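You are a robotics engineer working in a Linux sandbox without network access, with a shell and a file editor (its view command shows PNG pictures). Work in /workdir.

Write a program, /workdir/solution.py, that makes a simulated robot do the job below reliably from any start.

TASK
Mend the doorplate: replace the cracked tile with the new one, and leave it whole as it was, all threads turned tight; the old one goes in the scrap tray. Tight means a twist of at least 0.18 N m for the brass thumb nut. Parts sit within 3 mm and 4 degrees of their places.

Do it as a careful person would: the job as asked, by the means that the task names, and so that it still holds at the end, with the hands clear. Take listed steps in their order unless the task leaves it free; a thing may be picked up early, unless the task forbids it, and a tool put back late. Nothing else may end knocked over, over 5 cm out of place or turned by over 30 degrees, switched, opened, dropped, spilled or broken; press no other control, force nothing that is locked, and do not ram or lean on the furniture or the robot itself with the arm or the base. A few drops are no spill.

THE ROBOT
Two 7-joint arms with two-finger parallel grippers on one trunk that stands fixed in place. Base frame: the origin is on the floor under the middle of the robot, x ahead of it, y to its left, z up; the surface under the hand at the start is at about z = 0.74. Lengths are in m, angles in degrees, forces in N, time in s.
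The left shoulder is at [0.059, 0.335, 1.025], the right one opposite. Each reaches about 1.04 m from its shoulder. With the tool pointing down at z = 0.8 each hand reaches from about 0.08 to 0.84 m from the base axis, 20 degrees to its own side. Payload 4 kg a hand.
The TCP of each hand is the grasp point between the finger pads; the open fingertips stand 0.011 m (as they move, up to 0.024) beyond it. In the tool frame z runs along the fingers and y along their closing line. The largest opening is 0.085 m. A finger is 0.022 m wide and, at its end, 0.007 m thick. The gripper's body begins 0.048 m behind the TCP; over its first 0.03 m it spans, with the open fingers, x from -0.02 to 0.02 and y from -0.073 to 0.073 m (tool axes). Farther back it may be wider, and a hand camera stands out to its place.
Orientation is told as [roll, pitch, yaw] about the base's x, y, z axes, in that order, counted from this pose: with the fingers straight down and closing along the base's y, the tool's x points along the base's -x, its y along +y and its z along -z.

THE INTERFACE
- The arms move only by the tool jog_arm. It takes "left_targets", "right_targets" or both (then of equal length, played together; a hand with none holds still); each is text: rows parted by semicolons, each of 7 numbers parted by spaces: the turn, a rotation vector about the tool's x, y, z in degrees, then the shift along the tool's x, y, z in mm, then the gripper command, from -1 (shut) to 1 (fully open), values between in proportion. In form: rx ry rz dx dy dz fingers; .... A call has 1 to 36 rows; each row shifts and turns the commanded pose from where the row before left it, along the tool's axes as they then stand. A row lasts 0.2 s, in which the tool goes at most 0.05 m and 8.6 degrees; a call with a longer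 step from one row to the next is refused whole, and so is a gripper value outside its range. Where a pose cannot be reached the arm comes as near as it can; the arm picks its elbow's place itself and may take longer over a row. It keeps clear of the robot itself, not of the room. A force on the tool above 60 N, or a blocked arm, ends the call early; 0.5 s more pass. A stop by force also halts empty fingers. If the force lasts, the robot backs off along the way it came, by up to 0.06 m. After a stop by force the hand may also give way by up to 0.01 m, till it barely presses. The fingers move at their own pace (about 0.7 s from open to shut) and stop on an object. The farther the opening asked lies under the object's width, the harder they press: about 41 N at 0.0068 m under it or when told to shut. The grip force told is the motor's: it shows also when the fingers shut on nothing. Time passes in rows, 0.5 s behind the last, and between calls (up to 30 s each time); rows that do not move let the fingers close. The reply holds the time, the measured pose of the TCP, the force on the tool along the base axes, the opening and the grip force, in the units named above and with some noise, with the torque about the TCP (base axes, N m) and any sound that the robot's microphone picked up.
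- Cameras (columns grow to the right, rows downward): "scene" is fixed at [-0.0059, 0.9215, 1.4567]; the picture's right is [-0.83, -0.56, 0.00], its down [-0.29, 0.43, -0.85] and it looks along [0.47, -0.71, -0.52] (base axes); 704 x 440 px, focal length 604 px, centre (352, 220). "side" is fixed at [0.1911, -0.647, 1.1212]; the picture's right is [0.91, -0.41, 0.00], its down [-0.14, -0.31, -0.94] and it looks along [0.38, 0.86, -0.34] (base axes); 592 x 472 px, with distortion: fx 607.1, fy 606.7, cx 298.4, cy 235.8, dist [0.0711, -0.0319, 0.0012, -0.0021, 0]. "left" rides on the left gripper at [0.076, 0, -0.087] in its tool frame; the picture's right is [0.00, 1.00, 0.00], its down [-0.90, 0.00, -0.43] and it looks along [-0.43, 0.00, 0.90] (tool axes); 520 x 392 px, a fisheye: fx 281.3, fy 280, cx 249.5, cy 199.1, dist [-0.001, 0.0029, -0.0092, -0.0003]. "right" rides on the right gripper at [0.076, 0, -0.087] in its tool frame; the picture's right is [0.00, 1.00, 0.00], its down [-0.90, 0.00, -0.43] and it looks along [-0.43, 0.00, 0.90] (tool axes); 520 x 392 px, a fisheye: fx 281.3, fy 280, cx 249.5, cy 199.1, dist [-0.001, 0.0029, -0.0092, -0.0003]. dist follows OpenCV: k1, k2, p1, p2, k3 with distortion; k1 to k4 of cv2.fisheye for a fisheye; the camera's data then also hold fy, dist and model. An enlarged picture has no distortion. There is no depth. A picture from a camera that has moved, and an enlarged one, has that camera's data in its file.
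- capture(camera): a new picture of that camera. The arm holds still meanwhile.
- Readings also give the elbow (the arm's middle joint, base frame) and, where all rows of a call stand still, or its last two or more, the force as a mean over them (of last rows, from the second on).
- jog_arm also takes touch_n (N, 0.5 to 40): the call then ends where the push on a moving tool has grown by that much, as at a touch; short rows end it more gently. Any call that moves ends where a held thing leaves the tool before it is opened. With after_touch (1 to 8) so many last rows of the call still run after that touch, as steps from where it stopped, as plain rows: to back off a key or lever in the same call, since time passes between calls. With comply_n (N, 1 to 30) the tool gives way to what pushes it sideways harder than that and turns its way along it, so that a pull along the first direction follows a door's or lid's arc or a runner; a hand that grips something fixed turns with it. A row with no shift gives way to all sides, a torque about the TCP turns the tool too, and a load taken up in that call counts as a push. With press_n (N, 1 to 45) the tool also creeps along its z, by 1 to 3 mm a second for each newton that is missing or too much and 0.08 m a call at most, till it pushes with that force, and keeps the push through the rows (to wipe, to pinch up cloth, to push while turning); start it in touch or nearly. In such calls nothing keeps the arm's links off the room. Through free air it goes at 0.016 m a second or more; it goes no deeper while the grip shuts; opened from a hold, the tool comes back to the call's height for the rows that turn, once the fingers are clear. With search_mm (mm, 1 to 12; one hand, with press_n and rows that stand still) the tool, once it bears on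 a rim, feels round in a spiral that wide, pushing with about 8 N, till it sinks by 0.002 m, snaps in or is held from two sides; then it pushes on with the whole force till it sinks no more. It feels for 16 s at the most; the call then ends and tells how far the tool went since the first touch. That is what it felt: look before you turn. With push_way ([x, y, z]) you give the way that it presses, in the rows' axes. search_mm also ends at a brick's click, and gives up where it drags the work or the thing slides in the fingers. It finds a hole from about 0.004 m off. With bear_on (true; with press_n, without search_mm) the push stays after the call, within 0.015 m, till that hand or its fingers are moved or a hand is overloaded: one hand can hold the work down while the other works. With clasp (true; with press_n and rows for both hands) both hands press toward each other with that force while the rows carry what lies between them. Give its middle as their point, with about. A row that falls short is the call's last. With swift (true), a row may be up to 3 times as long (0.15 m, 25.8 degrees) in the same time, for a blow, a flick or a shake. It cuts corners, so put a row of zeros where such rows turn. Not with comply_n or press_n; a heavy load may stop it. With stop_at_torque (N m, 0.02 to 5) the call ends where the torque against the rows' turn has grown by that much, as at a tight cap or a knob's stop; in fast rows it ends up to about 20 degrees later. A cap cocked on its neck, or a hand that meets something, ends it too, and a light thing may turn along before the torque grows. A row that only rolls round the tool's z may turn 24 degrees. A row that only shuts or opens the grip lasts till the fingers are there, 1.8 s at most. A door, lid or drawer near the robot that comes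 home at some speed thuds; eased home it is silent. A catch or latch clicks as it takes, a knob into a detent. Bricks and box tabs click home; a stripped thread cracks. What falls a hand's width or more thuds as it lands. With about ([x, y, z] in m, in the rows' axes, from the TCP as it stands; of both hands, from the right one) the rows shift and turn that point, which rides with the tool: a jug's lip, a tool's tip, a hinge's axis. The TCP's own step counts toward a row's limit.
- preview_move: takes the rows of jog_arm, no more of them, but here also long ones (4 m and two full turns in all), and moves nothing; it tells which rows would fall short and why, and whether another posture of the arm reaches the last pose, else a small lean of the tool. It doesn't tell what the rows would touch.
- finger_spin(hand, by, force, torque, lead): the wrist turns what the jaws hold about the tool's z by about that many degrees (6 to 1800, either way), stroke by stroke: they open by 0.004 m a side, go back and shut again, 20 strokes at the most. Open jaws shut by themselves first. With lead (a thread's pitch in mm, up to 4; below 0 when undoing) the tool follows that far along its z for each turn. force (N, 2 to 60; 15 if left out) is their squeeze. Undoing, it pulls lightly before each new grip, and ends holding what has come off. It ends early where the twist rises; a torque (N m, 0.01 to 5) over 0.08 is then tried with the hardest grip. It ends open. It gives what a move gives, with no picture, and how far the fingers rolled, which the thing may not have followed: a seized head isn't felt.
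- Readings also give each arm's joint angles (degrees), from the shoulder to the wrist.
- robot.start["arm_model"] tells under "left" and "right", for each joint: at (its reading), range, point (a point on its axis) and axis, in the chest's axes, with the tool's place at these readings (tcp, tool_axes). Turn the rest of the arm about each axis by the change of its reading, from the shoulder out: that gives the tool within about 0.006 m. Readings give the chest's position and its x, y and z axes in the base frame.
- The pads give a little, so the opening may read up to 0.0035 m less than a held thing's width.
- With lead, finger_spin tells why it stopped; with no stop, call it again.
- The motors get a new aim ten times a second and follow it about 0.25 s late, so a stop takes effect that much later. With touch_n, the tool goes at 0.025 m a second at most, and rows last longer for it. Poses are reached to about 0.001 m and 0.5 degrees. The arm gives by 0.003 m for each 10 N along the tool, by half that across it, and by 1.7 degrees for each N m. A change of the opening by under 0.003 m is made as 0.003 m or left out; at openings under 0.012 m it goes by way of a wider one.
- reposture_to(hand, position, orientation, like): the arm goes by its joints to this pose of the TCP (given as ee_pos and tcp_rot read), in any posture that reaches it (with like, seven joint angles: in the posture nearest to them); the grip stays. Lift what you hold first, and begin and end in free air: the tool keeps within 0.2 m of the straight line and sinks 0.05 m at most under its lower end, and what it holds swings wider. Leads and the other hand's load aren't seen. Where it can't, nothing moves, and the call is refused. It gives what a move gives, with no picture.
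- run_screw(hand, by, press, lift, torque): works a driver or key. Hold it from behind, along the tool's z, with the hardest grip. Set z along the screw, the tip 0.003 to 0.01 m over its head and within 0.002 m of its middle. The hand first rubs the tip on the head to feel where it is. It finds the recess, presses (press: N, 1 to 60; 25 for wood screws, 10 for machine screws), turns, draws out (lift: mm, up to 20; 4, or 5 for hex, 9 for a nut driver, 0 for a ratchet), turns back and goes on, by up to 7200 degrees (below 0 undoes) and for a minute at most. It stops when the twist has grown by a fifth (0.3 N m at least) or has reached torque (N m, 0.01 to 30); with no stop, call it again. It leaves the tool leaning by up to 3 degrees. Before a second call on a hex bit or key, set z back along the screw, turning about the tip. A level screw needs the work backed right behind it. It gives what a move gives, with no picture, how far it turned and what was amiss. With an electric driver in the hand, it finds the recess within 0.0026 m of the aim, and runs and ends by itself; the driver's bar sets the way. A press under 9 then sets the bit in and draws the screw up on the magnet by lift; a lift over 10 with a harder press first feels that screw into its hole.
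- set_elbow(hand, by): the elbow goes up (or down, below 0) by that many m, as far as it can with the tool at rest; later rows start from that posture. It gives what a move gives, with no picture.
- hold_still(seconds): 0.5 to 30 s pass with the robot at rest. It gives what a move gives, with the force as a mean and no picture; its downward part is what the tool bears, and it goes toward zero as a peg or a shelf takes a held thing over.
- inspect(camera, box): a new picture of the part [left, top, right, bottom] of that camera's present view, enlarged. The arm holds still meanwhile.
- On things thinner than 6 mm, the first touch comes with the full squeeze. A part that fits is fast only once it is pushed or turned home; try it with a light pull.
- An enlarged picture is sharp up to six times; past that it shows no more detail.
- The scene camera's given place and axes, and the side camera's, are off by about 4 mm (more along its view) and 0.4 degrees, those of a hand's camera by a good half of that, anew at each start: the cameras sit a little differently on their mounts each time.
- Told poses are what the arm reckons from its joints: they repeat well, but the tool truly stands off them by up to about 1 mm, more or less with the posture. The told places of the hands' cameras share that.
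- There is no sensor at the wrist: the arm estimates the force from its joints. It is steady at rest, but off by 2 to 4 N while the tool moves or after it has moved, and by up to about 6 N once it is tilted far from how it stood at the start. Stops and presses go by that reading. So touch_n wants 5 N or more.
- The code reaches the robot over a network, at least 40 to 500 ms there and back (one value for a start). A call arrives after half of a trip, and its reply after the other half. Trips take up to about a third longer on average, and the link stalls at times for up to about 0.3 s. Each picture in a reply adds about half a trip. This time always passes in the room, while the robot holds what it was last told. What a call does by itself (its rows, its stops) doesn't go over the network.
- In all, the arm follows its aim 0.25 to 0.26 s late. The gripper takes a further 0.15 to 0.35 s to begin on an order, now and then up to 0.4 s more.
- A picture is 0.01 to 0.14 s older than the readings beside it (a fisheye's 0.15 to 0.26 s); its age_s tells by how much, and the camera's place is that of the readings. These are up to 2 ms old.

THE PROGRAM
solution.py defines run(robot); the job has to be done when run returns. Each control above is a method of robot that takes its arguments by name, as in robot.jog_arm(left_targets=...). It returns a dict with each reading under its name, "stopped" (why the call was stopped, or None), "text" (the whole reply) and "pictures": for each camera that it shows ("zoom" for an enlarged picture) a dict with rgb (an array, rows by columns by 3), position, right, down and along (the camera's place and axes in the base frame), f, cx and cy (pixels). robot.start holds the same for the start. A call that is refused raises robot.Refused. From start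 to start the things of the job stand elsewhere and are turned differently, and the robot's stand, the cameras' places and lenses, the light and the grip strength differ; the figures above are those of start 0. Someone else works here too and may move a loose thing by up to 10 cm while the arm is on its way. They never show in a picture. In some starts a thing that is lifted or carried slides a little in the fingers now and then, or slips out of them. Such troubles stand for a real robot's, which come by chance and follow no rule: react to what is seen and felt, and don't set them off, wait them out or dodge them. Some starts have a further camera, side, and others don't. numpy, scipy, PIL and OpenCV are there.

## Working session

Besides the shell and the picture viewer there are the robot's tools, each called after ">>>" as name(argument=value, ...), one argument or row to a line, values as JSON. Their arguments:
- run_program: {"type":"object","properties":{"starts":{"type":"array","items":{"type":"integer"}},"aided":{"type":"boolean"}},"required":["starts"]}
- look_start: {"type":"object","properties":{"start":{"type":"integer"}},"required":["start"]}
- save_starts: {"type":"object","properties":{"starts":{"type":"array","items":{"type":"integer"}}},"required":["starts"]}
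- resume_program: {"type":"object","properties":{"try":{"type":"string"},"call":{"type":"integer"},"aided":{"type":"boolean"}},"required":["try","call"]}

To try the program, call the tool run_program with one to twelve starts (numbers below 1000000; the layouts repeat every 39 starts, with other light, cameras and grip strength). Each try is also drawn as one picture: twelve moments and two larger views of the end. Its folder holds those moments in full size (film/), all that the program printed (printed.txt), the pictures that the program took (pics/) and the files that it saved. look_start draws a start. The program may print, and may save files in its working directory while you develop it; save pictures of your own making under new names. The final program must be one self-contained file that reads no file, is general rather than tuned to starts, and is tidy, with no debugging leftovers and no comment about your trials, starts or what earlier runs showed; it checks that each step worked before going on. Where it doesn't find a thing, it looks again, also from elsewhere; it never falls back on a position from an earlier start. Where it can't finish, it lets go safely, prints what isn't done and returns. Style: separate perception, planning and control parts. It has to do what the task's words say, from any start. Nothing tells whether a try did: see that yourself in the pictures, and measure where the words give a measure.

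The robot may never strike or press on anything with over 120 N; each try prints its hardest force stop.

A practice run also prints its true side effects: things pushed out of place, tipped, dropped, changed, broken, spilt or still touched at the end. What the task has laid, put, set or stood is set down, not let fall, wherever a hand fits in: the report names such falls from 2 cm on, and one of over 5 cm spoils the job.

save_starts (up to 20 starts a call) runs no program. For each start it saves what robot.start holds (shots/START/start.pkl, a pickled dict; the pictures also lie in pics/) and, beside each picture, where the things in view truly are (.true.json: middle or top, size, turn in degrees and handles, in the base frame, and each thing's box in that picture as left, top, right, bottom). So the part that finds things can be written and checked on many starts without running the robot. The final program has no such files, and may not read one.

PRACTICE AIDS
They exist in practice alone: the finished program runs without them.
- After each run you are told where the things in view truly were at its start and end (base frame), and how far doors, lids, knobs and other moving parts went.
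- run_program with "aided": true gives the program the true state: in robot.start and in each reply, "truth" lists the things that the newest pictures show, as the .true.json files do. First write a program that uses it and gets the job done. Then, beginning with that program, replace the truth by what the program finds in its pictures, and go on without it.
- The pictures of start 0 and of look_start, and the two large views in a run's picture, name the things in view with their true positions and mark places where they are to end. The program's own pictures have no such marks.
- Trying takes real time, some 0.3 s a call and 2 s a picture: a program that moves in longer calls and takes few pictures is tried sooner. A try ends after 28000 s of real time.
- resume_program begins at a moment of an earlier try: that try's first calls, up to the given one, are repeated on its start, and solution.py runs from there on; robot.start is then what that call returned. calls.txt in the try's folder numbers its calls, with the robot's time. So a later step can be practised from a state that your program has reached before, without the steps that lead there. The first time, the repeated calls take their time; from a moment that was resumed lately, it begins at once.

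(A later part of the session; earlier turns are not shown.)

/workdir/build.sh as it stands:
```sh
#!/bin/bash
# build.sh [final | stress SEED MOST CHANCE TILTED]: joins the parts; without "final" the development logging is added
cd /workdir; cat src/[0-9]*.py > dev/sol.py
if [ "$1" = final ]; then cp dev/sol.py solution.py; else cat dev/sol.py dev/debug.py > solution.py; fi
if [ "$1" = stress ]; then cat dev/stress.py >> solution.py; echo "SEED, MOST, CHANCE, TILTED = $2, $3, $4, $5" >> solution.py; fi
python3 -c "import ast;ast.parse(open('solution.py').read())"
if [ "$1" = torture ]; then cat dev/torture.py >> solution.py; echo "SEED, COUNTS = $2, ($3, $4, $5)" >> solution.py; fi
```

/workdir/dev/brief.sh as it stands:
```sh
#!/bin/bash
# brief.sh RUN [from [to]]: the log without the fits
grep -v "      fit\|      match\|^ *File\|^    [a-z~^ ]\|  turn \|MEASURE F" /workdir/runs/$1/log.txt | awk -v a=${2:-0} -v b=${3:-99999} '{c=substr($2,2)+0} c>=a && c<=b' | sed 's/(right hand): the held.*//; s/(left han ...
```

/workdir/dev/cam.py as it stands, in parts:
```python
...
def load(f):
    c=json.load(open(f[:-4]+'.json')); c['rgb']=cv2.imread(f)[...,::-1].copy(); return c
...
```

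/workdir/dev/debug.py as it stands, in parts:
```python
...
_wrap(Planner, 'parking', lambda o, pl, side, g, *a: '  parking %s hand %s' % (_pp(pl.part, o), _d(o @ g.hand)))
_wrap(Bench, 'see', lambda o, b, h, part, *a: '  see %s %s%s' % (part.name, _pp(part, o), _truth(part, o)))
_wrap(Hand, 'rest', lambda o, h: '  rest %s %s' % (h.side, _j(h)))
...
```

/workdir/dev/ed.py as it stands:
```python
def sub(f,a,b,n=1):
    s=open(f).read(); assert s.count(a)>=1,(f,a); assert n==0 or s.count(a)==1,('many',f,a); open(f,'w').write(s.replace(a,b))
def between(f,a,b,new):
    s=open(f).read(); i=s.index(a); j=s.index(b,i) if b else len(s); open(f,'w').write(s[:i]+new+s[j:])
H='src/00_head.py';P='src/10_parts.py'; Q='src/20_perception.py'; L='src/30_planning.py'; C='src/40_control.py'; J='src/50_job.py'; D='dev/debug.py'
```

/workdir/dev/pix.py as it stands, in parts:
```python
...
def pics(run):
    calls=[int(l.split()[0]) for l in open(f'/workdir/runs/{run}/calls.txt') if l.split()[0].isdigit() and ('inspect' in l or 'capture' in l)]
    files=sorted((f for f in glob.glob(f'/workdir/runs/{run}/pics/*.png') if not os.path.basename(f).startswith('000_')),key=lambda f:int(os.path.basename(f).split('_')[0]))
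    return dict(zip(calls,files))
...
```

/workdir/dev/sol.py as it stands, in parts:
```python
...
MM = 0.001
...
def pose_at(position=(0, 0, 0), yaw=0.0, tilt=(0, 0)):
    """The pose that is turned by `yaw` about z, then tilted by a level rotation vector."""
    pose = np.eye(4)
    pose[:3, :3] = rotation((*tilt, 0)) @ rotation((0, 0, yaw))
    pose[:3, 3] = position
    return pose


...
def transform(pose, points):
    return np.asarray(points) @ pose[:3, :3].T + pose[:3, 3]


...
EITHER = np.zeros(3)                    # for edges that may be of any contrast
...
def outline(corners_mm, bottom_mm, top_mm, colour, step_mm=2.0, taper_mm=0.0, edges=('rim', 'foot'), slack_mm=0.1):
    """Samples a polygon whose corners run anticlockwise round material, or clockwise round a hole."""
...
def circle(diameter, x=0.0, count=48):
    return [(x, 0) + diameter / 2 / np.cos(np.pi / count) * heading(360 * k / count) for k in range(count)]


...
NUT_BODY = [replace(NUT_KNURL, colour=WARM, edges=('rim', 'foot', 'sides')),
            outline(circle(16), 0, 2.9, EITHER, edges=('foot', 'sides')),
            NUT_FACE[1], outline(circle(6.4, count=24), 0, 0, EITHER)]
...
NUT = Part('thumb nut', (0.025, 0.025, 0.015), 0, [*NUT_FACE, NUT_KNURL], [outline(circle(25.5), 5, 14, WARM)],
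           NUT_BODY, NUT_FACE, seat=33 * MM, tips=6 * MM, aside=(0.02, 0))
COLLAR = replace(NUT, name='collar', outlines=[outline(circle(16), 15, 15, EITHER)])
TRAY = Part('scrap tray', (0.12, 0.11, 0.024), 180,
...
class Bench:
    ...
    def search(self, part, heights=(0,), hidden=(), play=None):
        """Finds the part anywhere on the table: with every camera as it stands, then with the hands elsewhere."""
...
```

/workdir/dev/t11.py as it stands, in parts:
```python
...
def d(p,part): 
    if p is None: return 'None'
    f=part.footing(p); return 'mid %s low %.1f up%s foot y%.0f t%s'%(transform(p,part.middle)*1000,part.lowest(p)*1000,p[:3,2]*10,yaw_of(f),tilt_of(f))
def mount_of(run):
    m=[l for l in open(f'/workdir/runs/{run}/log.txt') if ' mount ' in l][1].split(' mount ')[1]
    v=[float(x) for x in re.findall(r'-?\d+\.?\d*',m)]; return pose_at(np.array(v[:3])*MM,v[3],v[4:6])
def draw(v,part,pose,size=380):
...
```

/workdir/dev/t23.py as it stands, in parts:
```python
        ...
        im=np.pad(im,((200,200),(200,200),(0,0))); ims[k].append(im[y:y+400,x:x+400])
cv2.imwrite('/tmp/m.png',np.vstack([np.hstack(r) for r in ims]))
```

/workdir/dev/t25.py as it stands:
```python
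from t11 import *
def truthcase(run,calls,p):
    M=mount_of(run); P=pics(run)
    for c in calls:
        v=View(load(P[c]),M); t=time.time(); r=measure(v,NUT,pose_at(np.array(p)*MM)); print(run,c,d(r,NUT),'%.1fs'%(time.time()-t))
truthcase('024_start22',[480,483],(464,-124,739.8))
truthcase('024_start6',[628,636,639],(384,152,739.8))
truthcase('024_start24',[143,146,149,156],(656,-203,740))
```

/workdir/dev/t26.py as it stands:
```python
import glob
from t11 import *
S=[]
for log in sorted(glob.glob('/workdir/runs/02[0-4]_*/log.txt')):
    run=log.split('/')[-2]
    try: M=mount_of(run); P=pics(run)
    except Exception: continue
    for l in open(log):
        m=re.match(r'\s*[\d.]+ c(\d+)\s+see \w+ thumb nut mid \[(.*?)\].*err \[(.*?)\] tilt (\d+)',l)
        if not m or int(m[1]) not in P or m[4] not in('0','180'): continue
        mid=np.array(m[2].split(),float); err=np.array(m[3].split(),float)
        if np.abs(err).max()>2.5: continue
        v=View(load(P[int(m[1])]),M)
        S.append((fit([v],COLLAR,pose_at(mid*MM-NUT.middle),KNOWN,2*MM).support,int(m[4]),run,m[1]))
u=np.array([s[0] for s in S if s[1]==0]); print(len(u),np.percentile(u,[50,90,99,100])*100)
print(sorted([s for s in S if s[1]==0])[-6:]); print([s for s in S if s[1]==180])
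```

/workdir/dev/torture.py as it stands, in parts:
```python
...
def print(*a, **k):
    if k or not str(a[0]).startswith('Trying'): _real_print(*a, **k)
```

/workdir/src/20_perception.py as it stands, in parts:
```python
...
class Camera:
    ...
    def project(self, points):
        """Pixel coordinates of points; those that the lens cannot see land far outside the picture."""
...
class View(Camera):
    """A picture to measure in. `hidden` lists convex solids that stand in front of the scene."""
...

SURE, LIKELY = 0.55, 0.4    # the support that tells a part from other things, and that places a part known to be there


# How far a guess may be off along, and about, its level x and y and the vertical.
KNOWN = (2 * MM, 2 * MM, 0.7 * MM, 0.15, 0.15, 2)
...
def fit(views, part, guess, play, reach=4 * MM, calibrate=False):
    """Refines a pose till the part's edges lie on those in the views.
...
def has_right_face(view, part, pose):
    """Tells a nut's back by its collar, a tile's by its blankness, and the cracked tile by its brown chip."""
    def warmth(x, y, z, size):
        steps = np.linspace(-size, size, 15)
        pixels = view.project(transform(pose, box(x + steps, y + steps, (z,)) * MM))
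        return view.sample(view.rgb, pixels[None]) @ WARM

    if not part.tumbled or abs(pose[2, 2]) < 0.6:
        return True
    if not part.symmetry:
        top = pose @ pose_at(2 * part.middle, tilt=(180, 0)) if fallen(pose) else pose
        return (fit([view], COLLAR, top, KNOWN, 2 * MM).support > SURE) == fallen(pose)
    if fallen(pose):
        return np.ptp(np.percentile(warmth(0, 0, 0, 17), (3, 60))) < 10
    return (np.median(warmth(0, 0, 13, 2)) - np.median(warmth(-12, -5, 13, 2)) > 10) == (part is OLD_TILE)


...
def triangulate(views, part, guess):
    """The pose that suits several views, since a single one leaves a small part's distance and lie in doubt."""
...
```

```bash
cd /workdir/dev && cat > t27.py <<'E'
from t11 import *
ims=[]
for run,c,p in (('024_start22',480,(464,-125,747.3)),('024_start6',628,(384,152,747.3)),('024_start6',636,(384,152,747.3)),('024_start19',368,None),('024_start5',395,None),('024_start1',113,None),('024_start19',474,None),('024_start22',562,None)):
    M=mount_of(run); P=pics(run); v=View(load(P[c]),M)
    if p is None:
        l=[l for l in open(f'/workdir/runs/{run}/log.txt') if f' c{c} ' in l and ' see ' in l][0]; p=np.array(re.search(r'mid \[(.*?)\]',l)[1].split(),float)
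    g=pose_at(np.array(p)*MM-NUT.middle)
    r=[]
    for D in (14,14.5,15,15.5,16,16.5,17):
        r.append(fit([v],replace(COLLAR,outlines=[outline(circle(D),15,15,EITHER)]),g,KNOWN,2*MM).support)
    print(run,c,np.round(np.array(r)*100))
    o=fit([v],COLLAR,g,KNOWN,2*MM); K=1000; im=draw(v,COLLAR,o.pose,K); x,y=(v.project(transform(o.pose,NUT.middle))*K/max(v.rgb.shape[:2])).astype(int)
    im=np.pad(im,((170,170),(170,170),(0,0))); ims.append(im[y:y+340,x:x+340])
cv2.imwrite('/tmp/m.png',np.vstack([np.hstack(ims[:4]),np.hstack(ims[4:])]))
E
python3 t27.py
```

```text
024_start22 480 [21. 21. 24. 25. 25. 45. 59.]
024_start6 628 [16. 18. 17. 23. 25. 27. 38.]
024_start6 636 [19. 30. 34. 36. 40. 39. 41.]
024_start19 368 [ 22.  25.  27.  32. 100. 100. 100.]
024_start5 395 [0. 0. 0. 0. 0. 0. 0.]
024_start1 113 [23. 21. 26. 23. 27. 30. 52.]
024_start19 474 [25. 27. 33. 29. 23. 21. 21.]
024_start22 562 [31. 30. 35. 37. 45. 49. 49.]Traceback (most recent call last):
  File "/workdir/dev/t27.py", line 14, in <module>
    cv2.imwrite('/tmp/m.png',np.vstack([np.hstack(ims[:4]),np.hstack(ims[4:])]))
                             ~~~~~~~~~^^^^^^^^^^^^^^^^^^^^^^^^^^^^^^^^^^^^^^^^^
    return _nx.concatenate(arrs, 0, dtype=dtype, casting=casting)
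           ~~~~~~~~~~~~~~~^^^^^^^^^^^^^^^^^^^^^^^^^^^^^^^^^^^^^^^
ValueError: all the input array dimensions except for the concatenation axis must match exactly, but along dimension 1, the array at index 0 has size 1360 and the array at index 1 has size 1020
```

View /tmp/m.png

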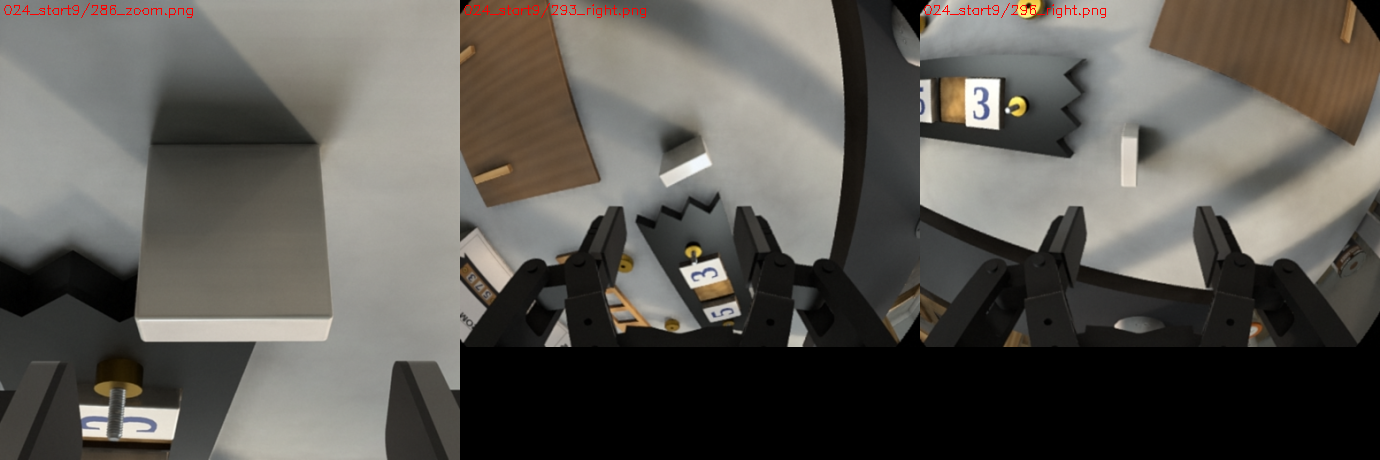

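```bash
cd /workdir/dev && sed -i 's/im=np.pad(im,((170,170),(170,170),(0,0))); ims.append(im\[y:y+340,x:x+340\])/ims.append(cv2.getRectSubPix(im,(340,340),(float(x),float(y))))/' t27.py && sed -i 's/(14,14.5,15,15.5,16,16.5,17)/(16,16.5,17,17.5,18,18.5,19)/' t27.py && python3 t27.py
```

```text
024_start22 480 [25. 45. 59. 65. 35. 24. 19.]
024_start6 628 [25. 27. 38. 77. 11. 12. 25.]
024_start6 636 [40. 39. 41. 40. 34. 38. 34.]
024_start19 368 [100. 100. 100. 100.  40.  36.  33.]
024_start5 395 [0. 0. 0. 0. 0. 0. 0.]
024_start1 113 [27. 30. 52. 42. 51. 41. 41.]
024_start19 474 [23. 21. 21. 21. 23. 23. 23.]
024_start22 562 [45. 49. 49. 52. 70. 62. 54.]
```

View /tmp/m.png

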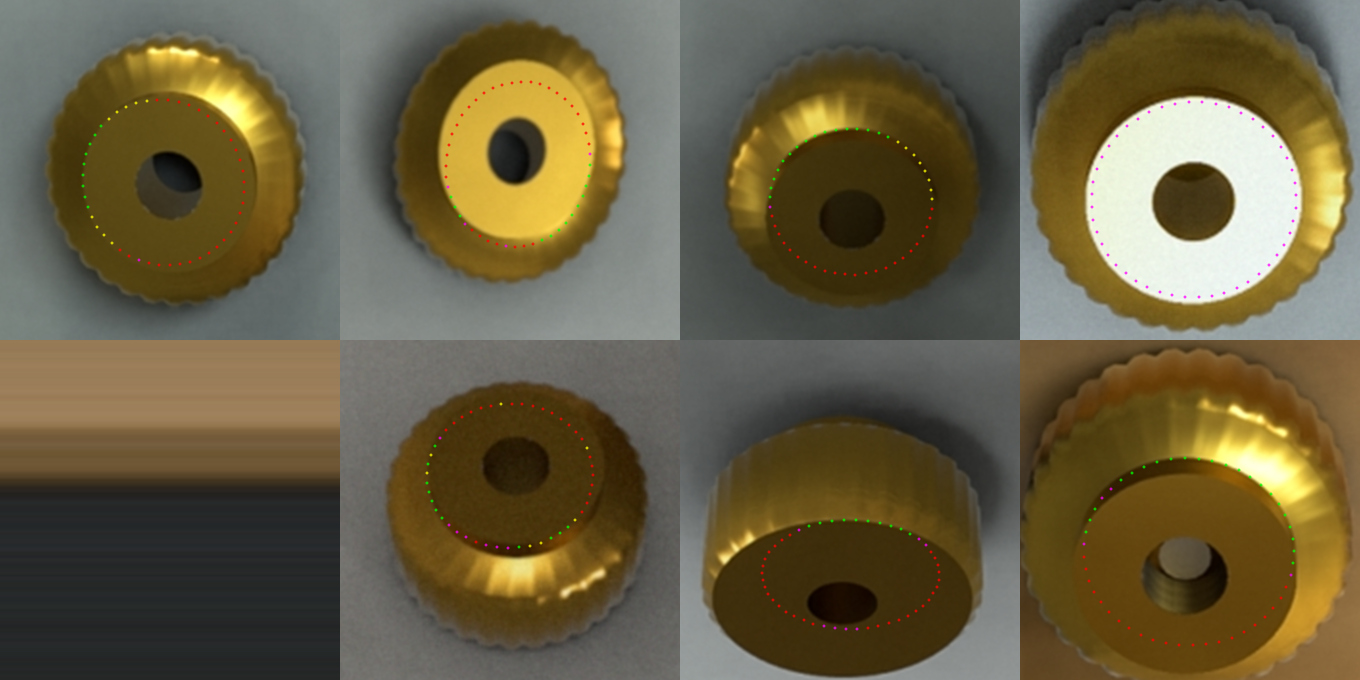

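```bash
cd /workdir && python3 - <<'E'
import sys; sys.path.insert(0,'dev')
from ed import *
sub(P,"outline(circle(16), 0, 2.9","outline(circle(17), 0, 2.9")
sub(P,"outline(circle(16), 15, 15, EITHER)","outline(circle(17), 15, 15, EITHER, slack_mm=0.2)")
sub(Q,"(fit([view], COLLAR, top, KNOWN, 2 * MM).support > SURE)","(fit([view], COLLAR, top, KNOWN, 2 * MM).support > FAINT)")
sub(Q,"""SURE, LIKELY = 0.55, 0.4    # the support that tells a part from other things, and that places a part known to be there

""","""SURE = 0.55                 # the support that tells a part from other things,
LIKELY = 0.4                # that places a part known to be there,
FAINT = 0.33                # and that shows an edge of low contrast
""")
E
./build.sh torture 0 2 0 0; cd dev; python3 t26.py | sed 's/np.float64//g; s/\(\.[0-9][0-9]\)[0-9]*/\1/g'; python3 t25.py | head -5
```

```text
223 [ 0.   1.4  5.6 26.9]
[((0.04), 0, '024_start14', '391'), ((0.04), 0, '024_start20', '308'), ((0.04), 0, '024_start14', '94'), ((0.05), 0, '024_start1', '490'), ((0.11), 0, '022_start19', '313'), ((0.26), 0, '024_start19', '474')]
[((0.47), 180, '024_start1', '91'), ((0.89), 180, '024_start1', '95'), ((0.97), 180, '024_start1', '104'), ((0.55), 180, '024_start1', '113'), ((1.0), 180, '024_start19', '368'), ((0.75), 180, '024_start19', '371'), ((1.0), 180, '024_start19', '375'), ((0.64), 180, '024_start22', '480'), ((0.50), 180, '024_start22', '483'), ((0.53), 180, '024_start22', '562'), ((0.0), 180, '024_start5', '395'), ((1.0), 180, '024_start5', '399'), ((0.15), 180, '024_start6', '628'), ((0.34), 180, '024_start6', '636'), ((0.76), 180, '024_start6', '639')]
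024_start22 480 mid [ 464.5 -124.3  747.4] low 739.9 up[  0.  -0. -10.] foot y-165 t[-0. -0.] 0.8s
024_start22 483 mid [ 463.5 -125.5  747.4] low 739.9 up[ -0.  -0. -10.] foot y43 t[-0.  0.] 0.8s
024_start6 628 mid [381.4 150.8 747.4] low 739.9 up[ -0.  -0. -10.] foot y26 t[-0.  0.] 0.8s
024_start6 636 mid [384.4 151.7 744.9] low 735.1 up[-1.4 -1.4  9.8] foot y-0 t[ 8.1 -8. ] 0.8s
024_start6 639 mid [383.4 150.7 746.7] low 738.6 up[ -0.2  -0.4 -10. ] foot y131 t[-2.3  1.1] 0.8s
```

```bash
cd /workdir && sed -i 's/^FAINT = 0.33 /FAINT = 0.3  /' src/20_perception.py && ./build.sh torture 0 2 0 0
```

```text
(no output)
```

>>> run_program(
  starts=[6],
  aided=true,
)

```text
start 6: the program crashed; ended at 271 s after 126 calls; force stops 0; side effects: none; picture: runs/025_start6/film.png
truly, at the start (base frame, m): doorplate back middle [0.451, -0.029, 0.762], turned -120.0 degrees; new tile middle [0.551, -0.299, 0.754], turned 174.0 degrees; number five tile middle [0.475, 0.013, 0.758], turned -120.0 degrees; number three tile middle [0.426, -0.072, 0.758], turned -120.0 degrees; tile frame middle [0.451, -0.029, 0.769], turned -120.0 degrees; brass thumb nut middle [0.496, 0.05, 0.78], turned -120.0 degrees; brass thumb nut middle [0.405, -0.108, 0.78], turned -120.0 degrees; cracked tile middle [0.451, -0.029, 0.758], turned -120.0 degrees; scrap tray top [0.564, 0.251, 0.744], turned -97.0 degrees; scrap tray middle [0.564, 0.251, 0.752], turned -97.0 degrees; doorplate leaflet middle [0.759, 0.051, 0.873], turned -96.0 degrees; tile board middle [0.548, -0.352, 0.748], turned -87.0 degrees
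truly, at the end (base frame, m): doorplate back middle [0.45, -0.03, 0.762], turned -119.0 degrees; new tile middle [0.551, -0.299, 0.754], turned 174.0 degrees; number five tile middle [0.475, 0.013, 0.758], turned -119.0 degrees; number three tile middle [0.426, -0.072, 0.758], turned -119.0 degrees; tile frame middle [0.45, -0.03, 0.769], turned -119.0 degrees; brass thumb nut middle [0.486, 0.062, 0.783], turned 159.0 degrees; brass thumb nut middle [0.406, -0.109, 0.78], turned -119.0 degrees; cracked tile middle [0.45, -0.03, 0.758], turned -119.0 degrees; scrap tray top [0.564, 0.251, 0.744], turned -97.0 degrees; scrap tray middle [0.564, 0.251, 0.752], turned -97.0 degrees; doorplate leaflet middle [0.759, 0.051, 0.873], turned -96.0 degrees; tile board middle [0.548, -0.352, 0.748], turned -87.0 degrees
Traceback (most recent call last):
  File "solution.py", line 1903, in run
    t = _time.time(); _run(_Robot(robot)); _p('end'); print('sim %.0f s, real %.0f s' % (_S['t'], _time.time() - t))
                      ~~~~^^^^^^^^^^^^^^^
  File "solution.py", line 1824, in run
    steps[0][1]()
    ~~~~~~~~~~~^^
  File "solution.py", line 1950, in f
    try: step()
         ~~~~^^
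  File "solution.py", line 1943, in <lambda>
    out = steps[:3] + [('nut drops', lambda: _torture(job, left, job.nuts[left], COUNTS[0], (0.0, 0.06)))]
                                             ~~~~~~~~^^^^^^^^^^^^^^^^^^^^^^^^^^^^^^^^^^^^^^^^^^^^^^^^^^^
  File "solution.py", line 1937, in _torture
    handler.bring(part, hand, deliver, lambda pose: state['dropped'] and not leans(pose) and pose[2, 3] < bench.z + 4 * MM)
    ~~~~~~~~~~~~~^^^^^^^^^^^^^^^^^^^^^^^^^^^^^^^^^^^^^^^^^^^^^^^^^^^^^^^^^^^^^^^^^^^^^^^^^^^^^^^^^^^^^^^^^^^^^^^^^^^^^^^^^^
  File "solution.py", line 1417, in bring
    self.recover(hand, part, trouble)
    ~~~~~~~~~~~~^^^^^^^^^^^^^^^^^^^^^
  File "solution.py", line 1866, in new
    out = old(*a, **k); text = say(out, *a, **k)
  File "solution.py", line 1440, in recover
    bench.see(hand, part, wary=True)
    ~~~~~~~~~^^^^^^^^^^^^^^^^^^^^^^^
  File "solution.py", line 1866, in new
    out = old(*a, **k); text = say(out, *a, **k)
                               ~~~^^^^^^^^^^^^^^
TypeError: <lambda>() got an unexpected keyword argument 'wary'
```

```bash
cd /workdir && sed -i "s/_wrap(Bench, 'see', lambda o, b, h, part, \*a:/_wrap(Bench, 'see', lambda o, b, h, part, *a, **k:/" dev/debug.py && ./build.sh torture 0 10 0 0 && python3 - <<'E'
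import sys,pickle; sys.path.insert(0,'/workdir/dev')
from t11 import *
run='024_start6'; M=mount_of(run); P=pics(run)
V=[View(load(P[c]),M) for c in (628,636,639)]
t=time.time(); print(d(triangulate(V,NUT,pose_at((0.384,0.152,0.745))),NUT),time.time()-t)
E
tail -3 runs/025_start6/log.txt | cut -c1-100; ls runs/025_start6/*.pkl; grep "TRI" runs/025_start6/log.txt
```

```text
mid [383.3 150.6 746. ] low 738.0 up[ -0.2  -0.3 -10. ] foot y73 t[-1.8  1. ] 4.798785209655762
                               ~~~^^^^^^^^^^^^^^
TypeError: <lambda>() got an unexpected keyword argument 'wary'

runs/025_start6/tri01.pkl
 270.6 c126   TRI 1 from mid [480.7  57.1 767.9] low 758.0 up[0.4 1.9 9.8] foot y-86.6 t[-11.2   2.2]   TRUTH brass t err [ -5.3  -4.9 -15.1] tilt 19
```

>>> run_program(
  starts=[0,3,6,8,10,11,13,15,16,18,21,23],
  aided=true,
)

```text
start 0: the program ran to its end; ended at 2625 s after 1346 calls; force stops 0; side effects: none; picture: runs/026_start0/film.png
truly, at the start (base frame, m): doorplate back middle [0.53, 0.012, 0.762], turned -91.0 degrees; new tile middle [0.483, -0.213, 0.752], turned -20.0 degrees; number five tile middle [0.53, 0.061, 0.758], turned -91.0 degrees; number three tile middle [0.529, -0.037, 0.758], turned -91.0 degrees; tile frame middle [0.53, 0.012, 0.769], turned -91.0 degrees; brass thumb nut middle [0.531, 0.103, 0.78], turned -91.0 degrees; brass thumb nut middle [0.528, -0.079, 0.78], turned -91.0 degrees; cracked tile middle [0.53, 0.012, 0.758], turned -91.0 degrees; scrap tray top [0.561, 0.283, 0.744], turned -79.0 degrees; scrap tray middle [0.561, 0.283, 0.752], turned -79.0 degrees; tile board middle [0.584, -0.306, 0.748], turned -93.0 degrees; doorplate leaflet middle [0.794, 0.101, 0.873], turned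 -86.0 degrees
truly, at the end (base frame, m): doorplate back middle [0.53, 0.012, 0.762], turned -91.0 degrees; new tile middle [0.483, -0.213, 0.752], turned -20.0 degrees; number five tile middle [0.53, 0.061, 0.758], turned -91.0 degrees; number three tile middle [0.529, -0.037, 0.758], turned -91.0 degrees; tile frame middle [0.53, 0.012, 0.769], turned -91.0 degrees; brass thumb nut middle [0.421, 0.167, 0.752], turned -121.0 degrees; brass thumb nut middle [0.529, -0.079, 0.78], turned -91.0 degrees; cracked tile middle [0.53, 0.012, 0.758], turned -91.0 degrees; scrap tray top [0.561, 0.283, 0.744], turned -79.0 degrees; scrap tray middle [0.561, 0.283, 0.752], turned -79.0 degrees; tile board middle [0.584, -0.306, 0.748], turned -93.0 degrees; green plaque middle [0.121, -0.7, 0.957], turned -180.0 degrees
Stopped because the left thumb nut could not be brought to its place. Not done: nut drops.
sim 2625 s, real 3257 s

start 3: the program ran to its end; ended at 334 s after 173 calls; force stops 0; side effects: none; picture: runs/026_start3/film.png
truly, at the start (base frame, m): doorplate back middle [0.382, -0.074, 0.762], turned -93.0 degrees; new tile middle [0.519, -0.264, 0.753], turned -25.0 degrees; number five tile middle [0.385, -0.025, 0.758], turned -93.0 degrees; number three tile middle [0.38, -0.123, 0.758], turned -93.0 degrees; tile frame middle [0.382, -0.074, 0.769], turned -93.0 degrees; brass thumb nut middle [0.387, 0.017, 0.78], turned -93.0 degrees; brass thumb nut middle [0.378, -0.165, 0.78], turned -93.0 degrees; cracked tile middle [0.382, -0.074, 0.758], turned -93.0 degrees; scrap tray top [0.535, 0.197, 0.744], turned -74.0 degrees; scrap tray middle [0.535, 0.197, 0.752], turned -74.0 degrees; tile board middle [0.499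, -0.408, 0.748], turned -97.0 degrees; doorplate leaflet middle [0.785, -0.032, 0.873], turned -84.0 degrees
truly, at the end (base frame, m): doorplate back middle [0.384, -0.075, 0.762], turned -92.0 degrees; new tile middle [0.519, -0.264, 0.753], turned -25.0 degrees; number five tile middle [0.385, -0.026, 0.758], turned -92.0 degrees; number three tile middle [0.382, -0.124, 0.758], turned -92.0 degrees; tile frame middle [0.384, -0.075, 0.769], turned -92.0 degrees; brass thumb nut middle [0.477, 0.008, 0.752], turned 6.0 degrees; brass thumb nut middle [0.381, -0.166, 0.78], turned -92.0 degrees; cracked tile middle [0.384, -0.075, 0.758], turned -92.0 degrees; scrap tray top [0.535, 0.197, 0.744], turned -74.0 degrees; tile board middle [0.499, -0.408, 0.748], turned -97.0 degrees; scrap tray middle [0.535, 0.197, 0.752], turned -74.0 degrees
Stopped because a camera looks at a part from behind. Not done: nut drops.
sim 334 s, real 538 s

start 6: the program ran to its end; ended at 1690 s after 849 calls; force stops 0; side effects: none; picture: runs/026_start6/film.png
truly, at the start (base frame, m): doorplate back middle [0.451, -0.029, 0.762], turned -120.0 degrees; new tile middle [0.551, -0.299, 0.754], turned 174.0 degrees; number five tile middle [0.475, 0.013, 0.758], turned -120.0 degrees; number three tile middle [0.426, -0.072, 0.758], turned -120.0 degrees; tile frame middle [0.451, -0.029, 0.769], turned -120.0 degrees; brass thumb nut middle [0.496, 0.05, 0.78], turned -120.0 degrees; brass thumb nut middle [0.405, -0.108, 0.78], turned -120.0 degrees; cracked tile middle [0.451, -0.029, 0.758], turned -120.0 degrees; scrap tray top [0.564, 0.251, 0.744], turned -97.0 degrees; scrap tray middle [0.564, 0.251, 0.752], turned -97.0 degrees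; doorplate leaflet middle [0.759, 0.051, 0.873], turned -96.0 degrees; tile board middle [0.548, -0.352, 0.748], turned -87.0 degrees
truly, at the end (base frame, m): doorplate back middle [0.452, -0.03, 0.762], turned -120.0 degrees; new tile middle [0.551, -0.299, 0.754], turned 174.0 degrees; number five tile middle [0.477, 0.013, 0.758], turned -120.0 degrees; number three tile middle [0.428, -0.073, 0.758], turned -120.0 degrees; tile frame middle [0.452, -0.03, 0.769], turned -120.0 degrees; brass thumb nut middle [0.427, 0.113, 0.747], turned 177.0 degrees; brass thumb nut middle [0.407, -0.109, 0.78], turned -120.0 degrees; cracked tile middle [0.452, -0.03, 0.758], turned -120.0 degrees; scrap tray top [0.564, 0.251, 0.744], turned -97.0 degrees; tile board middle [0.548, -0.352, 0.748], turned -87.0 degrees; scrap tray middle [0.564, 0.251, 0.752], turned -97.0 degrees
The doorplate is mended.
sim 1690 s, real 2037 s

start 8: the program ran to its end; ended at 1098 s after 609 calls; force stops 0; side effects: none; picture: runs/026_start8/film.png
truly, at the start (base frame, m): doorplate back middle [0.568, -0.002, 0.762], turned -92.0 degrees; new tile middle [0.651, -0.203, 0.754], turned 51.0 degrees; number five tile middle [0.569, 0.047, 0.758], turned -92.0 degrees; number three tile middle [0.566, -0.051, 0.758], turned -92.0 degrees; tile frame middle [0.568, -0.002, 0.769], turned -92.0 degrees; brass thumb nut middle [0.571, 0.089, 0.78], turned -92.0 degrees; brass thumb nut middle [0.565, -0.093, 0.78], turned -92.0 degrees; cracked tile middle [0.568, -0.002, 0.758], turned -92.0 degrees; scrap tray top [0.635, 0.268, 0.744], turned -84.0 degrees; scrap tray middle [0.635, 0.268, 0.752], turned -84.0 degrees; tile board middle [0.673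, -0.347, 0.748], turned -90.0 degrees; doorplate leaflet middle [0.879, 0.04, 0.873], turned -93.0 degrees
truly, at the end (base frame, m): doorplate back middle [0.568, -0.003, 0.762], turned -91.0 degrees; new tile middle [0.651, -0.203, 0.754], turned 51.0 degrees; number five tile middle [0.569, 0.046, 0.758], turned -91.0 degrees; number three tile middle [0.568, -0.052, 0.758], turned -91.0 degrees; tile frame middle [0.568, -0.003, 0.769], turned -91.0 degrees; brass thumb nut middle [0.459, -0.266, 0.752], turned 160.0 degrees; brass thumb nut middle [0.567, -0.094, 0.78], turned -91.0 degrees; cracked tile middle [0.568, -0.003, 0.758], turned -91.0 degrees; scrap tray top [0.635, 0.268, 0.744], turned -84.0 degrees; scrap tray middle [0.635, 0.268, 0.752], turned -84.0 degrees; green plaque middle [0.221, -0.75, 0.957], turned -180.0 degrees; tile board middle [0.673, -0.347, 0.748], turned -90.0 degrees
Stopped because the left thumb nut could not be brought to its place. Not done: nut drops.
sim 1098 s, real 1528 s

start 10: the program ran to its end; ended at 1386 s after 742 calls; force stops 0; side effects: none; picture: runs/026_start10/film.png
truly, at the start (base frame, m): doorplate back middle [0.438, -0.161, 0.762], turned -100.0 degrees; new tile middle [0.616, -0.39, 0.754], turned -168.0 degrees; number five tile middle [0.447, -0.113, 0.758], turned -100.0 degrees; number three tile middle [0.43, -0.209, 0.758], turned -100.0 degrees; tile frame middle [0.438, -0.161, 0.769], turned -100.0 degrees; brass thumb nut middle [0.454, -0.071, 0.78], turned -100.0 degrees; brass thumb nut middle [0.423, -0.251, 0.78], turned -100.0 degrees; cracked tile middle [0.438, -0.161, 0.758], turned -100.0 degrees; scrap tray top [0.617, 0.143, 0.744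], turned -96.0 degrees; tile board middle [0.623, -0.45, 0.748], turned -90.0 degrees; scrap tray middle [0.617, 0.143, 0.752], turned -96.0 degrees
truly, at the end (base frame, m): doorplate back middle [0.44, -0.168, 0.762], turned -99.0 degrees; new tile middle [0.616, -0.39, 0.754], turned -168.0 degrees; number five tile middle [0.447, -0.119, 0.758], turned -99.0 degrees; number three tile middle [0.432, -0.216, 0.758], turned -99.0 degrees; tile frame middle [0.439, -0.168, 0.769], turned -99.0 degrees; brass thumb nut middle [0.558, -0.053, 0.747], turned 10.0 degrees; brass thumb nut middle [0.425, -0.258, 0.78], turned -99.0 degrees; cracked tile middle [0.439, -0.168, 0.758], turned -99.0 degrees; scrap tray top [0.617, 0.143, 0.744], turned -96.0 degrees; tile board middle [0.623, -0.45, 0.748], turned -90.0 degrees; scrap tray middle [0.617, 0.143, 0.752], turned -96.0 degrees
The doorplate is mended.
sim 1386 s, real 1782 s

start 11: the program ran to its end; ended at 1365 s after 809 calls; force stops 0; side effects: none; picture: runs/026_start11/film.png
truly, at the start (base frame, m): doorplate back middle [0.418, -0.077, 0.762], turned -101.0 degrees; new tile middle [0.591, -0.362, 0.754], turned 96.0 degrees; number five tile middle [0.428, -0.029, 0.758], turned -101.0 degrees; number three tile middle [0.409, -0.125, 0.758], turned -101.0 degrees; tile frame middle [0.418, -0.077, 0.769], turned -101.0 degrees; brass thumb nut middle [0.436, 0.012, 0.78], turned -101.0 degrees; brass thumb nut middle [0.4, -0.166, 0.78], turned -101.0 degrees; cracked tile middle [0.418, -0.077, 0.758], turned -101.0 degrees; scrap tray top [0.561, 0.177, 0.744], turned -103.0 degrees; tile board middle [0.573, -0.397, 0.748], turned -90.0 degrees; scrap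 tray middle [0.561, 0.177, 0.752], turned -103.0 degrees; doorplate leaflet middle [0.769, -0.012, 0.873], turned -96.0 degrees
truly, at the end (base frame, m): doorplate back middle [0.419, -0.078, 0.762], turned -101.0 degrees; new tile middle [0.591, -0.362, 0.754], turned 96.0 degrees; number five tile middle [0.428, -0.03, 0.758], turned -101.0 degrees; number three tile middle [0.41, -0.126, 0.758], turned -101.0 degrees; tile frame middle [0.419, -0.078, 0.769], turned -101.0 degrees; brass thumb nut middle [0.346, -0.269, 0.747], turned 103.0 degrees; brass thumb nut middle [0.402, -0.168, 0.78], turned -101.0 degrees; cracked tile middle [0.419, -0.078, 0.758], turned -101.0 degrees; scrap tray top [0.561, 0.177, 0.744], turned -103.0 degrees; tile board middle [0.573, -0.397, 0.748], turned -90.0 degrees; scrap tray middle [0.561, 0.177, 0.752], turned -103.0 degrees
Stopped because the left thumb nut could not be brought to its place. Not done: nut drops.
sim 1365 s, real 1802 s

start 13: the program ran to its end; ended at 280 s after 117 calls; force stops 0; side effects: none; picture: runs/026_start13/film.png
truly, at the start (base frame, m): doorplate back middle [0.519, -0.077, 0.762], turned -113.0 degrees; new tile middle [0.489, -0.31, 0.754], turned -3.0 degrees; number five tile middle [0.538, -0.032, 0.758], turned -113.0 degrees; number three tile middle [0.5, -0.122, 0.758], turned -113.0 degrees; tile frame middle [0.519, -0.077, 0.769], turned -113.0 degrees; brass thumb nut middle [0.555, 0.007, 0.78], turned -113.0 degrees; brass thumb nut middle [0.484, -0.161, 0.78], turned -113.0 degrees; cracked tile middle [0.519, -0.077, 0.758], turned -113.0 degrees; scrap tray top [0.557, 0.188, 0.744], turned -71.0 degrees; scrap tray middle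 [0.557, 0.188, 0.752], turned -71.0 degrees; tile board middle [0.531, -0.437, 0.748], turned -103.0 degrees; doorplate leaflet middle [0.748, -0.006, 0.873], turned -89.0 degrees
truly, at the end (base frame, m): doorplate back middle [0.521, -0.077, 0.762], turned -112.0 degrees; new tile middle [0.489, -0.31, 0.754], turned -3.0 degrees; number five tile middle [0.539, -0.032, 0.758], turned -112.0 degrees; number three tile middle [0.502, -0.123, 0.758], turned -112.0 degrees; tile frame middle [0.521, -0.077, 0.769], turned -112.0 degrees; brass thumb nut middle [0.507, -0.004, 0.767], turned 133.0 degrees; brass thumb nut middle [0.487, -0.162, 0.78], turned -112.0 degrees; cracked tile middle [0.521, -0.077, 0.758], turned -112.0 degrees; scrap tray top [0.557, 0.188, 0.744], turned -71.0 degrees; tile board middle [0.531, -0.437, 0.748], turned -103.0 degrees; scrap tray middle [0.557, 0.188, 0.752], turned -71.0 degrees
Stopped because a camera looks at a part from behind. Not done: nut drops.
sim 280 s, real 466 s

start 15: the program ran to its end; ended at 1404 s after 852 calls; force stops 0; side effects: none; picture: runs/026_start15/film.png
truly, at the start (base frame, m): doorplate back middle [0.556, -0.115, 0.762], turned -104.0 degrees; new tile middle [0.547, -0.358, 0.754], turned 176.0 degrees; number five tile middle [0.567, -0.068, 0.758], turned -104.0 degrees; number three tile middle [0.544, -0.163, 0.758], turned -104.0 degrees; tile frame middle [0.556, -0.115, 0.769], turned -104.0 degrees; brass thumb nut middle [0.578, -0.027, 0.78], turned -104.0 degrees; brass thumb nut middle [0.534, -0.204, 0.78], turned -104.0 degrees; cracked tile middle [0.556, -0.115, 0.758], turned -104.0 degrees; scrap tray top [0.582, 0.174, 0.744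], turned -88.0 degrees; scrap tray middle [0.582, 0.174, 0.752], turned -88.0 degrees; tile board middle [0.598, -0.474, 0.748], turned -102.0 degrees; doorplate leaflet middle [0.819, -0.045, 0.873], turned -91.0 degrees
truly, at the end (base frame, m): doorplate back middle [0.556, -0.116, 0.762], turned -104.0 degrees; new tile middle [0.547, -0.358, 0.754], turned 176.0 degrees; number five tile middle [0.568, -0.069, 0.758], turned -104.0 degrees; number three tile middle [0.544, -0.164, 0.758], turned -104.0 degrees; tile frame middle [0.556, -0.116, 0.769], turned -104.0 degrees; brass thumb nut middle [0.484, -0.031, 0.747], turned 55.0 degrees; brass thumb nut middle [0.535, -0.205, 0.78], turned -104.0 degrees; cracked tile middle [0.556, -0.116, 0.758], turned -104.0 degrees; scrap tray top [0.582, 0.174, 0.744], turned -88.0 degrees; scrap tray middle [0.582, 0.174, 0.752], turned -88.0 degrees; tile board middle [0.598, -0.474, 0.748], turned -102.0 degrees
The doorplate is mended.
sim 1404 s, real 1890 s

start 16: the program ran to its end; ended at 1196 s after 667 calls; force stops 0; side effects: none; picture: runs/026_start16/film.png
truly, at the start (base frame, m): doorplate back middle [0.577, -0.007, 0.762], turned -79.0 degrees; new tile middle [0.576, -0.294, 0.754], turned -147.0 degrees; number five tile middle [0.568, 0.041, 0.758], turned -79.0 degrees; number three tile middle [0.586, -0.055, 0.758], turned -79.0 degrees; tile frame middle [0.577, -0.007, 0.769], turned -79.0 degrees; brass thumb nut middle [0.56, 0.083, 0.78], turned -79.0 degrees; brass thumb nut middle [0.594, -0.096, 0.78], turned -79.0 degrees; cracked tile middle [0.577, -0.007, 0.758], turned -79.0 degrees; scrap tray top [0.607, 0.231, 0.744], turned -93.0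 degrees; scrap tray middle [0.607, 0.231, 0.752], turned -93.0 degrees; doorplate leaflet middle [0.797, 0.054, 0.873], turned -86.0 degrees; tile board middle [0.617, -0.367, 0.748], turned -90.0 degrees
truly, at the end (base frame, m): doorplate back middle [0.577, -0.006, 0.762], turned -79.0 degrees; new tile middle [0.576, -0.294, 0.754], turned -147.0 degrees; number five tile middle [0.568, 0.042, 0.758], turned -79.0 degrees; number three tile middle [0.587, -0.054, 0.758], turned -79.0 degrees; tile frame middle [0.577, -0.006, 0.769], turned -79.0 degrees; brass thumb nut middle [0.469, 0.018, 0.747], turned -132.0 degrees; brass thumb nut middle [0.595, -0.096, 0.78], turned -79.0 degrees; cracked tile middle [0.577, -0.006, 0.758], turned -79.0 degrees; scrap tray top [0.607, 0.231, 0.744], turned -93.0 degrees; tile board middle [0.617, -0.367, 0.748], turned -90.0 degrees; scrap tray middle [0.607, 0.231, 0.752], turned -93.0 degrees; green plaque middle [0.171, -0.75, 0.957], turned -180.0 degrees
Stopped because the left thumb nut could not be brought to its place. Not done: nut drops.
sim 1196 s, real 1627 s

start 18: the program ran to its end; ended at 88 s after 41 calls; force stops 0; side effects: none; picture: runs/026_start18/film.png
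truly, at the start (base frame, m): doorplate back middle [0.579, -0.13, 0.762], turned -96.0 degrees; new tile middle [0.564, -0.358, 0.752], turned -139.0 degrees; number five tile middle [0.584, -0.081, 0.758], turned -96.0 degrees; number three tile middle [0.574, -0.179, 0.758], turned -96.0 degrees; tile frame middle [0.579, -0.13, 0.769], turned -96.0 degrees; brass thumb nut middle [0.589, -0.04, 0.78], turned -96.0 degrees; brass thumb nut middle [0.569, -0.221, 0.78], turned -96.0 degrees; cracked tile middle [0.579, -0.13, 0.758], turned -96.0 degrees; scrap tray top [0.648, 0.133, 0.744], turned -104.0 degrees; scrap tray middle [0.648, 0.133, 0.752], turned -104.0 degrees; tile board middle [0.673, -0.447, 0.748], turned -90.0 degrees; doorplate leaflet middle [0.893, -0.049, 0.873], turned -80.0 degrees
truly, at the end (base frame, m): doorplate back middle [0.579, -0.13, 0.762], turned -96.0 degrees; new tile middle [0.564, -0.358, 0.752], turned -139.0 degrees; number five tile middle [0.584, -0.081, 0.758], turned -96.0 degrees; number three tile middle [0.574, -0.179, 0.758], turned -96.0 degrees; tile frame middle [0.579, -0.13, 0.769], turned -96.0 degrees; brass thumb nut middle [0.589, -0.04, 0.78], turned -96.0 degrees; brass thumb nut middle [0.569, -0.221, 0.78], turned -96.0 degrees; cracked tile middle [0.579, -0.13, 0.758], turned -96.0 degrees; scrap tray top [0.648, 0.133, 0.744], turned -104.0 degrees
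Stopped because the right hand cannot reach its goal. Not done: taking off the left thumb nut, nut drops.
sim 88 s, real 114 s

start 21: the program ran to its end; ended at 792 s after 416 calls; force stops 0; side effects: none; picture: runs/026_start21/film.png
truly, at the start (base frame, m): doorplate back middle [0.398, -0.084, 0.762], turned -81.0 degrees; new tile middle [0.478, -0.349, 0.754], turned 33.0 degrees; number five tile middle [0.391, -0.036, 0.758], turned -81.0 degrees; number three tile middle [0.406, -0.133, 0.758], turned -81.0 degrees; tile frame middle [0.398, -0.084, 0.769], turned -81.0 degrees; brass thumb nut middle [0.385, 0.006, 0.78], turned -81.0 degrees; brass thumb nut middle [0.412, -0.174, 0.78], turned -81.0 degrees; cracked tile middle [0.398, -0.084, 0.758], turned -81.0 degrees; scrap tray top [0.543, 0.185, 0.744], turned -84.0 degrees; scrap tray middle [0.543, 0.185, 0.752], turned -84.0 degrees; doorplate leaflet middle [0.746, -0.004, 0.873], turned -93.0 degrees; tile board middle [0.564, -0.413, 0.748], turned -100.0 degrees
truly, at the end (base frame, m): doorplate back middle [0.399, -0.083, 0.762], turned -80.0 degrees; new tile middle [0.478, -0.349, 0.754], turned 33.0 degrees; number five tile middle [0.391, -0.035, 0.758], turned -80.0 degrees; number three tile middle [0.408, -0.131, 0.758], turned -80.0 degrees; tile frame middle [0.399, -0.083, 0.769], turned -80.0 degrees; brass thumb nut middle [0.478, -0.014, 0.752], turned 30.0 degrees; brass thumb nut middle [0.415, -0.172, 0.78], turned -80.0 degrees; cracked tile middle [0.399, -0.083, 0.758], turned -80.0 degrees; scrap tray top [0.543, 0.185, 0.744], turned -84.0 degrees; tile board middle [0.564, -0.413, 0.748], turned -100.0 degrees; scrap tray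 middle [0.543, 0.185, 0.752], turned -84.0 degrees
Stopped because a camera looks at a part from behind. Not done: nut drops.
sim 792 s, real 1071 s

start 23: the program ran to its end; ended at 1339 s after 775 calls; force stops 0; side effects: none; picture: runs/026_start23/film.png
truly, at the start (base frame, m): doorplate back middle [0.457, -0.154, 0.762], turned -129.0 degrees; new tile middle [0.487, -0.454, 0.754], turned 131.0 degrees; number five tile middle [0.488, -0.116, 0.758], turned -129.0 degrees; number three tile middle [0.426, -0.192, 0.758], turned -129.0 degrees; tile frame middle [0.457, -0.154, 0.769], turned -129.0 degrees; brass thumb nut middle [0.515, -0.084, 0.78], turned -129.0 degrees; brass thumb nut middle [0.399, -0.224, 0.78], turned -129.0 degrees; cracked tile middle [0.457, -0.154, 0.758], turned -129.0 degrees; scrap tray top [0.55, 0.091, 0.744], turned -81.0 degrees; tile board middle [0.579, -0.51, 0.748], turned -96.0 degrees; scrap tray middle [0.55, 0.091, 0.752], turned -81.0 degrees; doorplate leaflet middle [0.776, -0.115, 0.873], turned -100.0 degrees
truly, at the end (base frame, m): doorplate back middle [0.457, -0.155, 0.762], turned -129.0 degrees; new tile middle [0.487, -0.454, 0.754], turned 131.0 degrees; number five tile middle [0.488, -0.117, 0.758], turned -129.0 degrees; number three tile middle [0.427, -0.193, 0.758], turned -129.0 degrees; tile frame middle [0.457, -0.155, 0.769], turned -129.0 degrees; brass thumb nut middle [0.508, -0.074, 0.785], turned -110.0 degrees; brass thumb nut middle [0.4, -0.226, 0.78], turned -129.0 degrees; cracked tile middle [0.457, -0.155, 0.758], turned -129.0 degrees; scrap tray top [0.55, 0.091, 0.744], turned -81.0 degrees; tile board middle [0.579, -0.51, 0.748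], turned -96.0 degrees; scrap tray middle [0.55, 0.091, 0.752], turned -81.0 degrees
Stopped because a camera looks at a part from behind. Not done: nut drops.
sim 1339 s, real 1795 s
```

```bash
cd /workdir; dev/brief.sh 026_start18 20 45 | cut -c1-250; tail -8 runs/026_start18/calls.txt | cut -c1-200; for s in 0 8 11 16; do echo "-- $s"; grep "DONE DROP" runs/026_start$s/log.txt | awk '{printf "%s:%ss ", $2, $9}'; echo; grep "FORCED" runs/026_start$s/log.txt | tail -1; done
```

```text
 60.0 c31 feel right short 9.8 xy[ 0.1 -0.1] F[-0.7 -1.4 0.7] w75.2 touch j[166 -74 106 84 72 77 18]
 61.4 c32 level 739.8
 61.4 c32 == taking off the left thumb nut [ 578.8 -130.6 739.8] y-96.1
 69.9 c35 BLOCKED the right hand cannot reach its goal ('j[ 175 -73 95 72 73 90 -157]', '[585.7 -60.3 851.6] y89.2 t[ 0.2 -0.1]', 'aim', '[588.4 -40.2 857.9] y38.9')
 69.9 c35 Traceback (most recent call last):
 84.2 c38 rest right j[ 2 -5 3 121 0 63 1]
 87.6 c41 rest left j[ 0 -4 1 121 0 64 1]
 87.6 c41 end
34 68.8 s hold_still
35 69.9 s jog_arm
36 71.2 s jog_arm
37 75.1 s jog_arm
38 84.2 s reposture_to
39 85.3 s jog_arm
40 86.4 s jog_arm
41 87.6 s reposture_to
-- 0
c137:90s c187:85s c296:194s c428:233s c482:89s c525:78s c636:196s c697:124s c827:230s 
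1556.9 c841 FORCED DROP left thumb nut [536.6  89.3 793.7] y102.7 t[0.1 0. ]
-- 8
c170:134s c224:82s 
 414.9 c234 FORCED DROP left thumb nut [503.6 121.6 793.4] y161.9 t[-0.1  0.3]
-- 11
c132:76s c175:68s c201:42s c293:144s c341:76s c384:72s c443:110s c534:152s 
 790.1 c453 FORCED DROP left thumb nut [415.4  40.6 793.7] y-75.6 t[ 0.  -0.1]
-- 16
c238:249s 
 452.1 c248 FORCED DROP left thumb nut [525.5  94.7 793.7] y-47.4 t[0.1 0.1]
```

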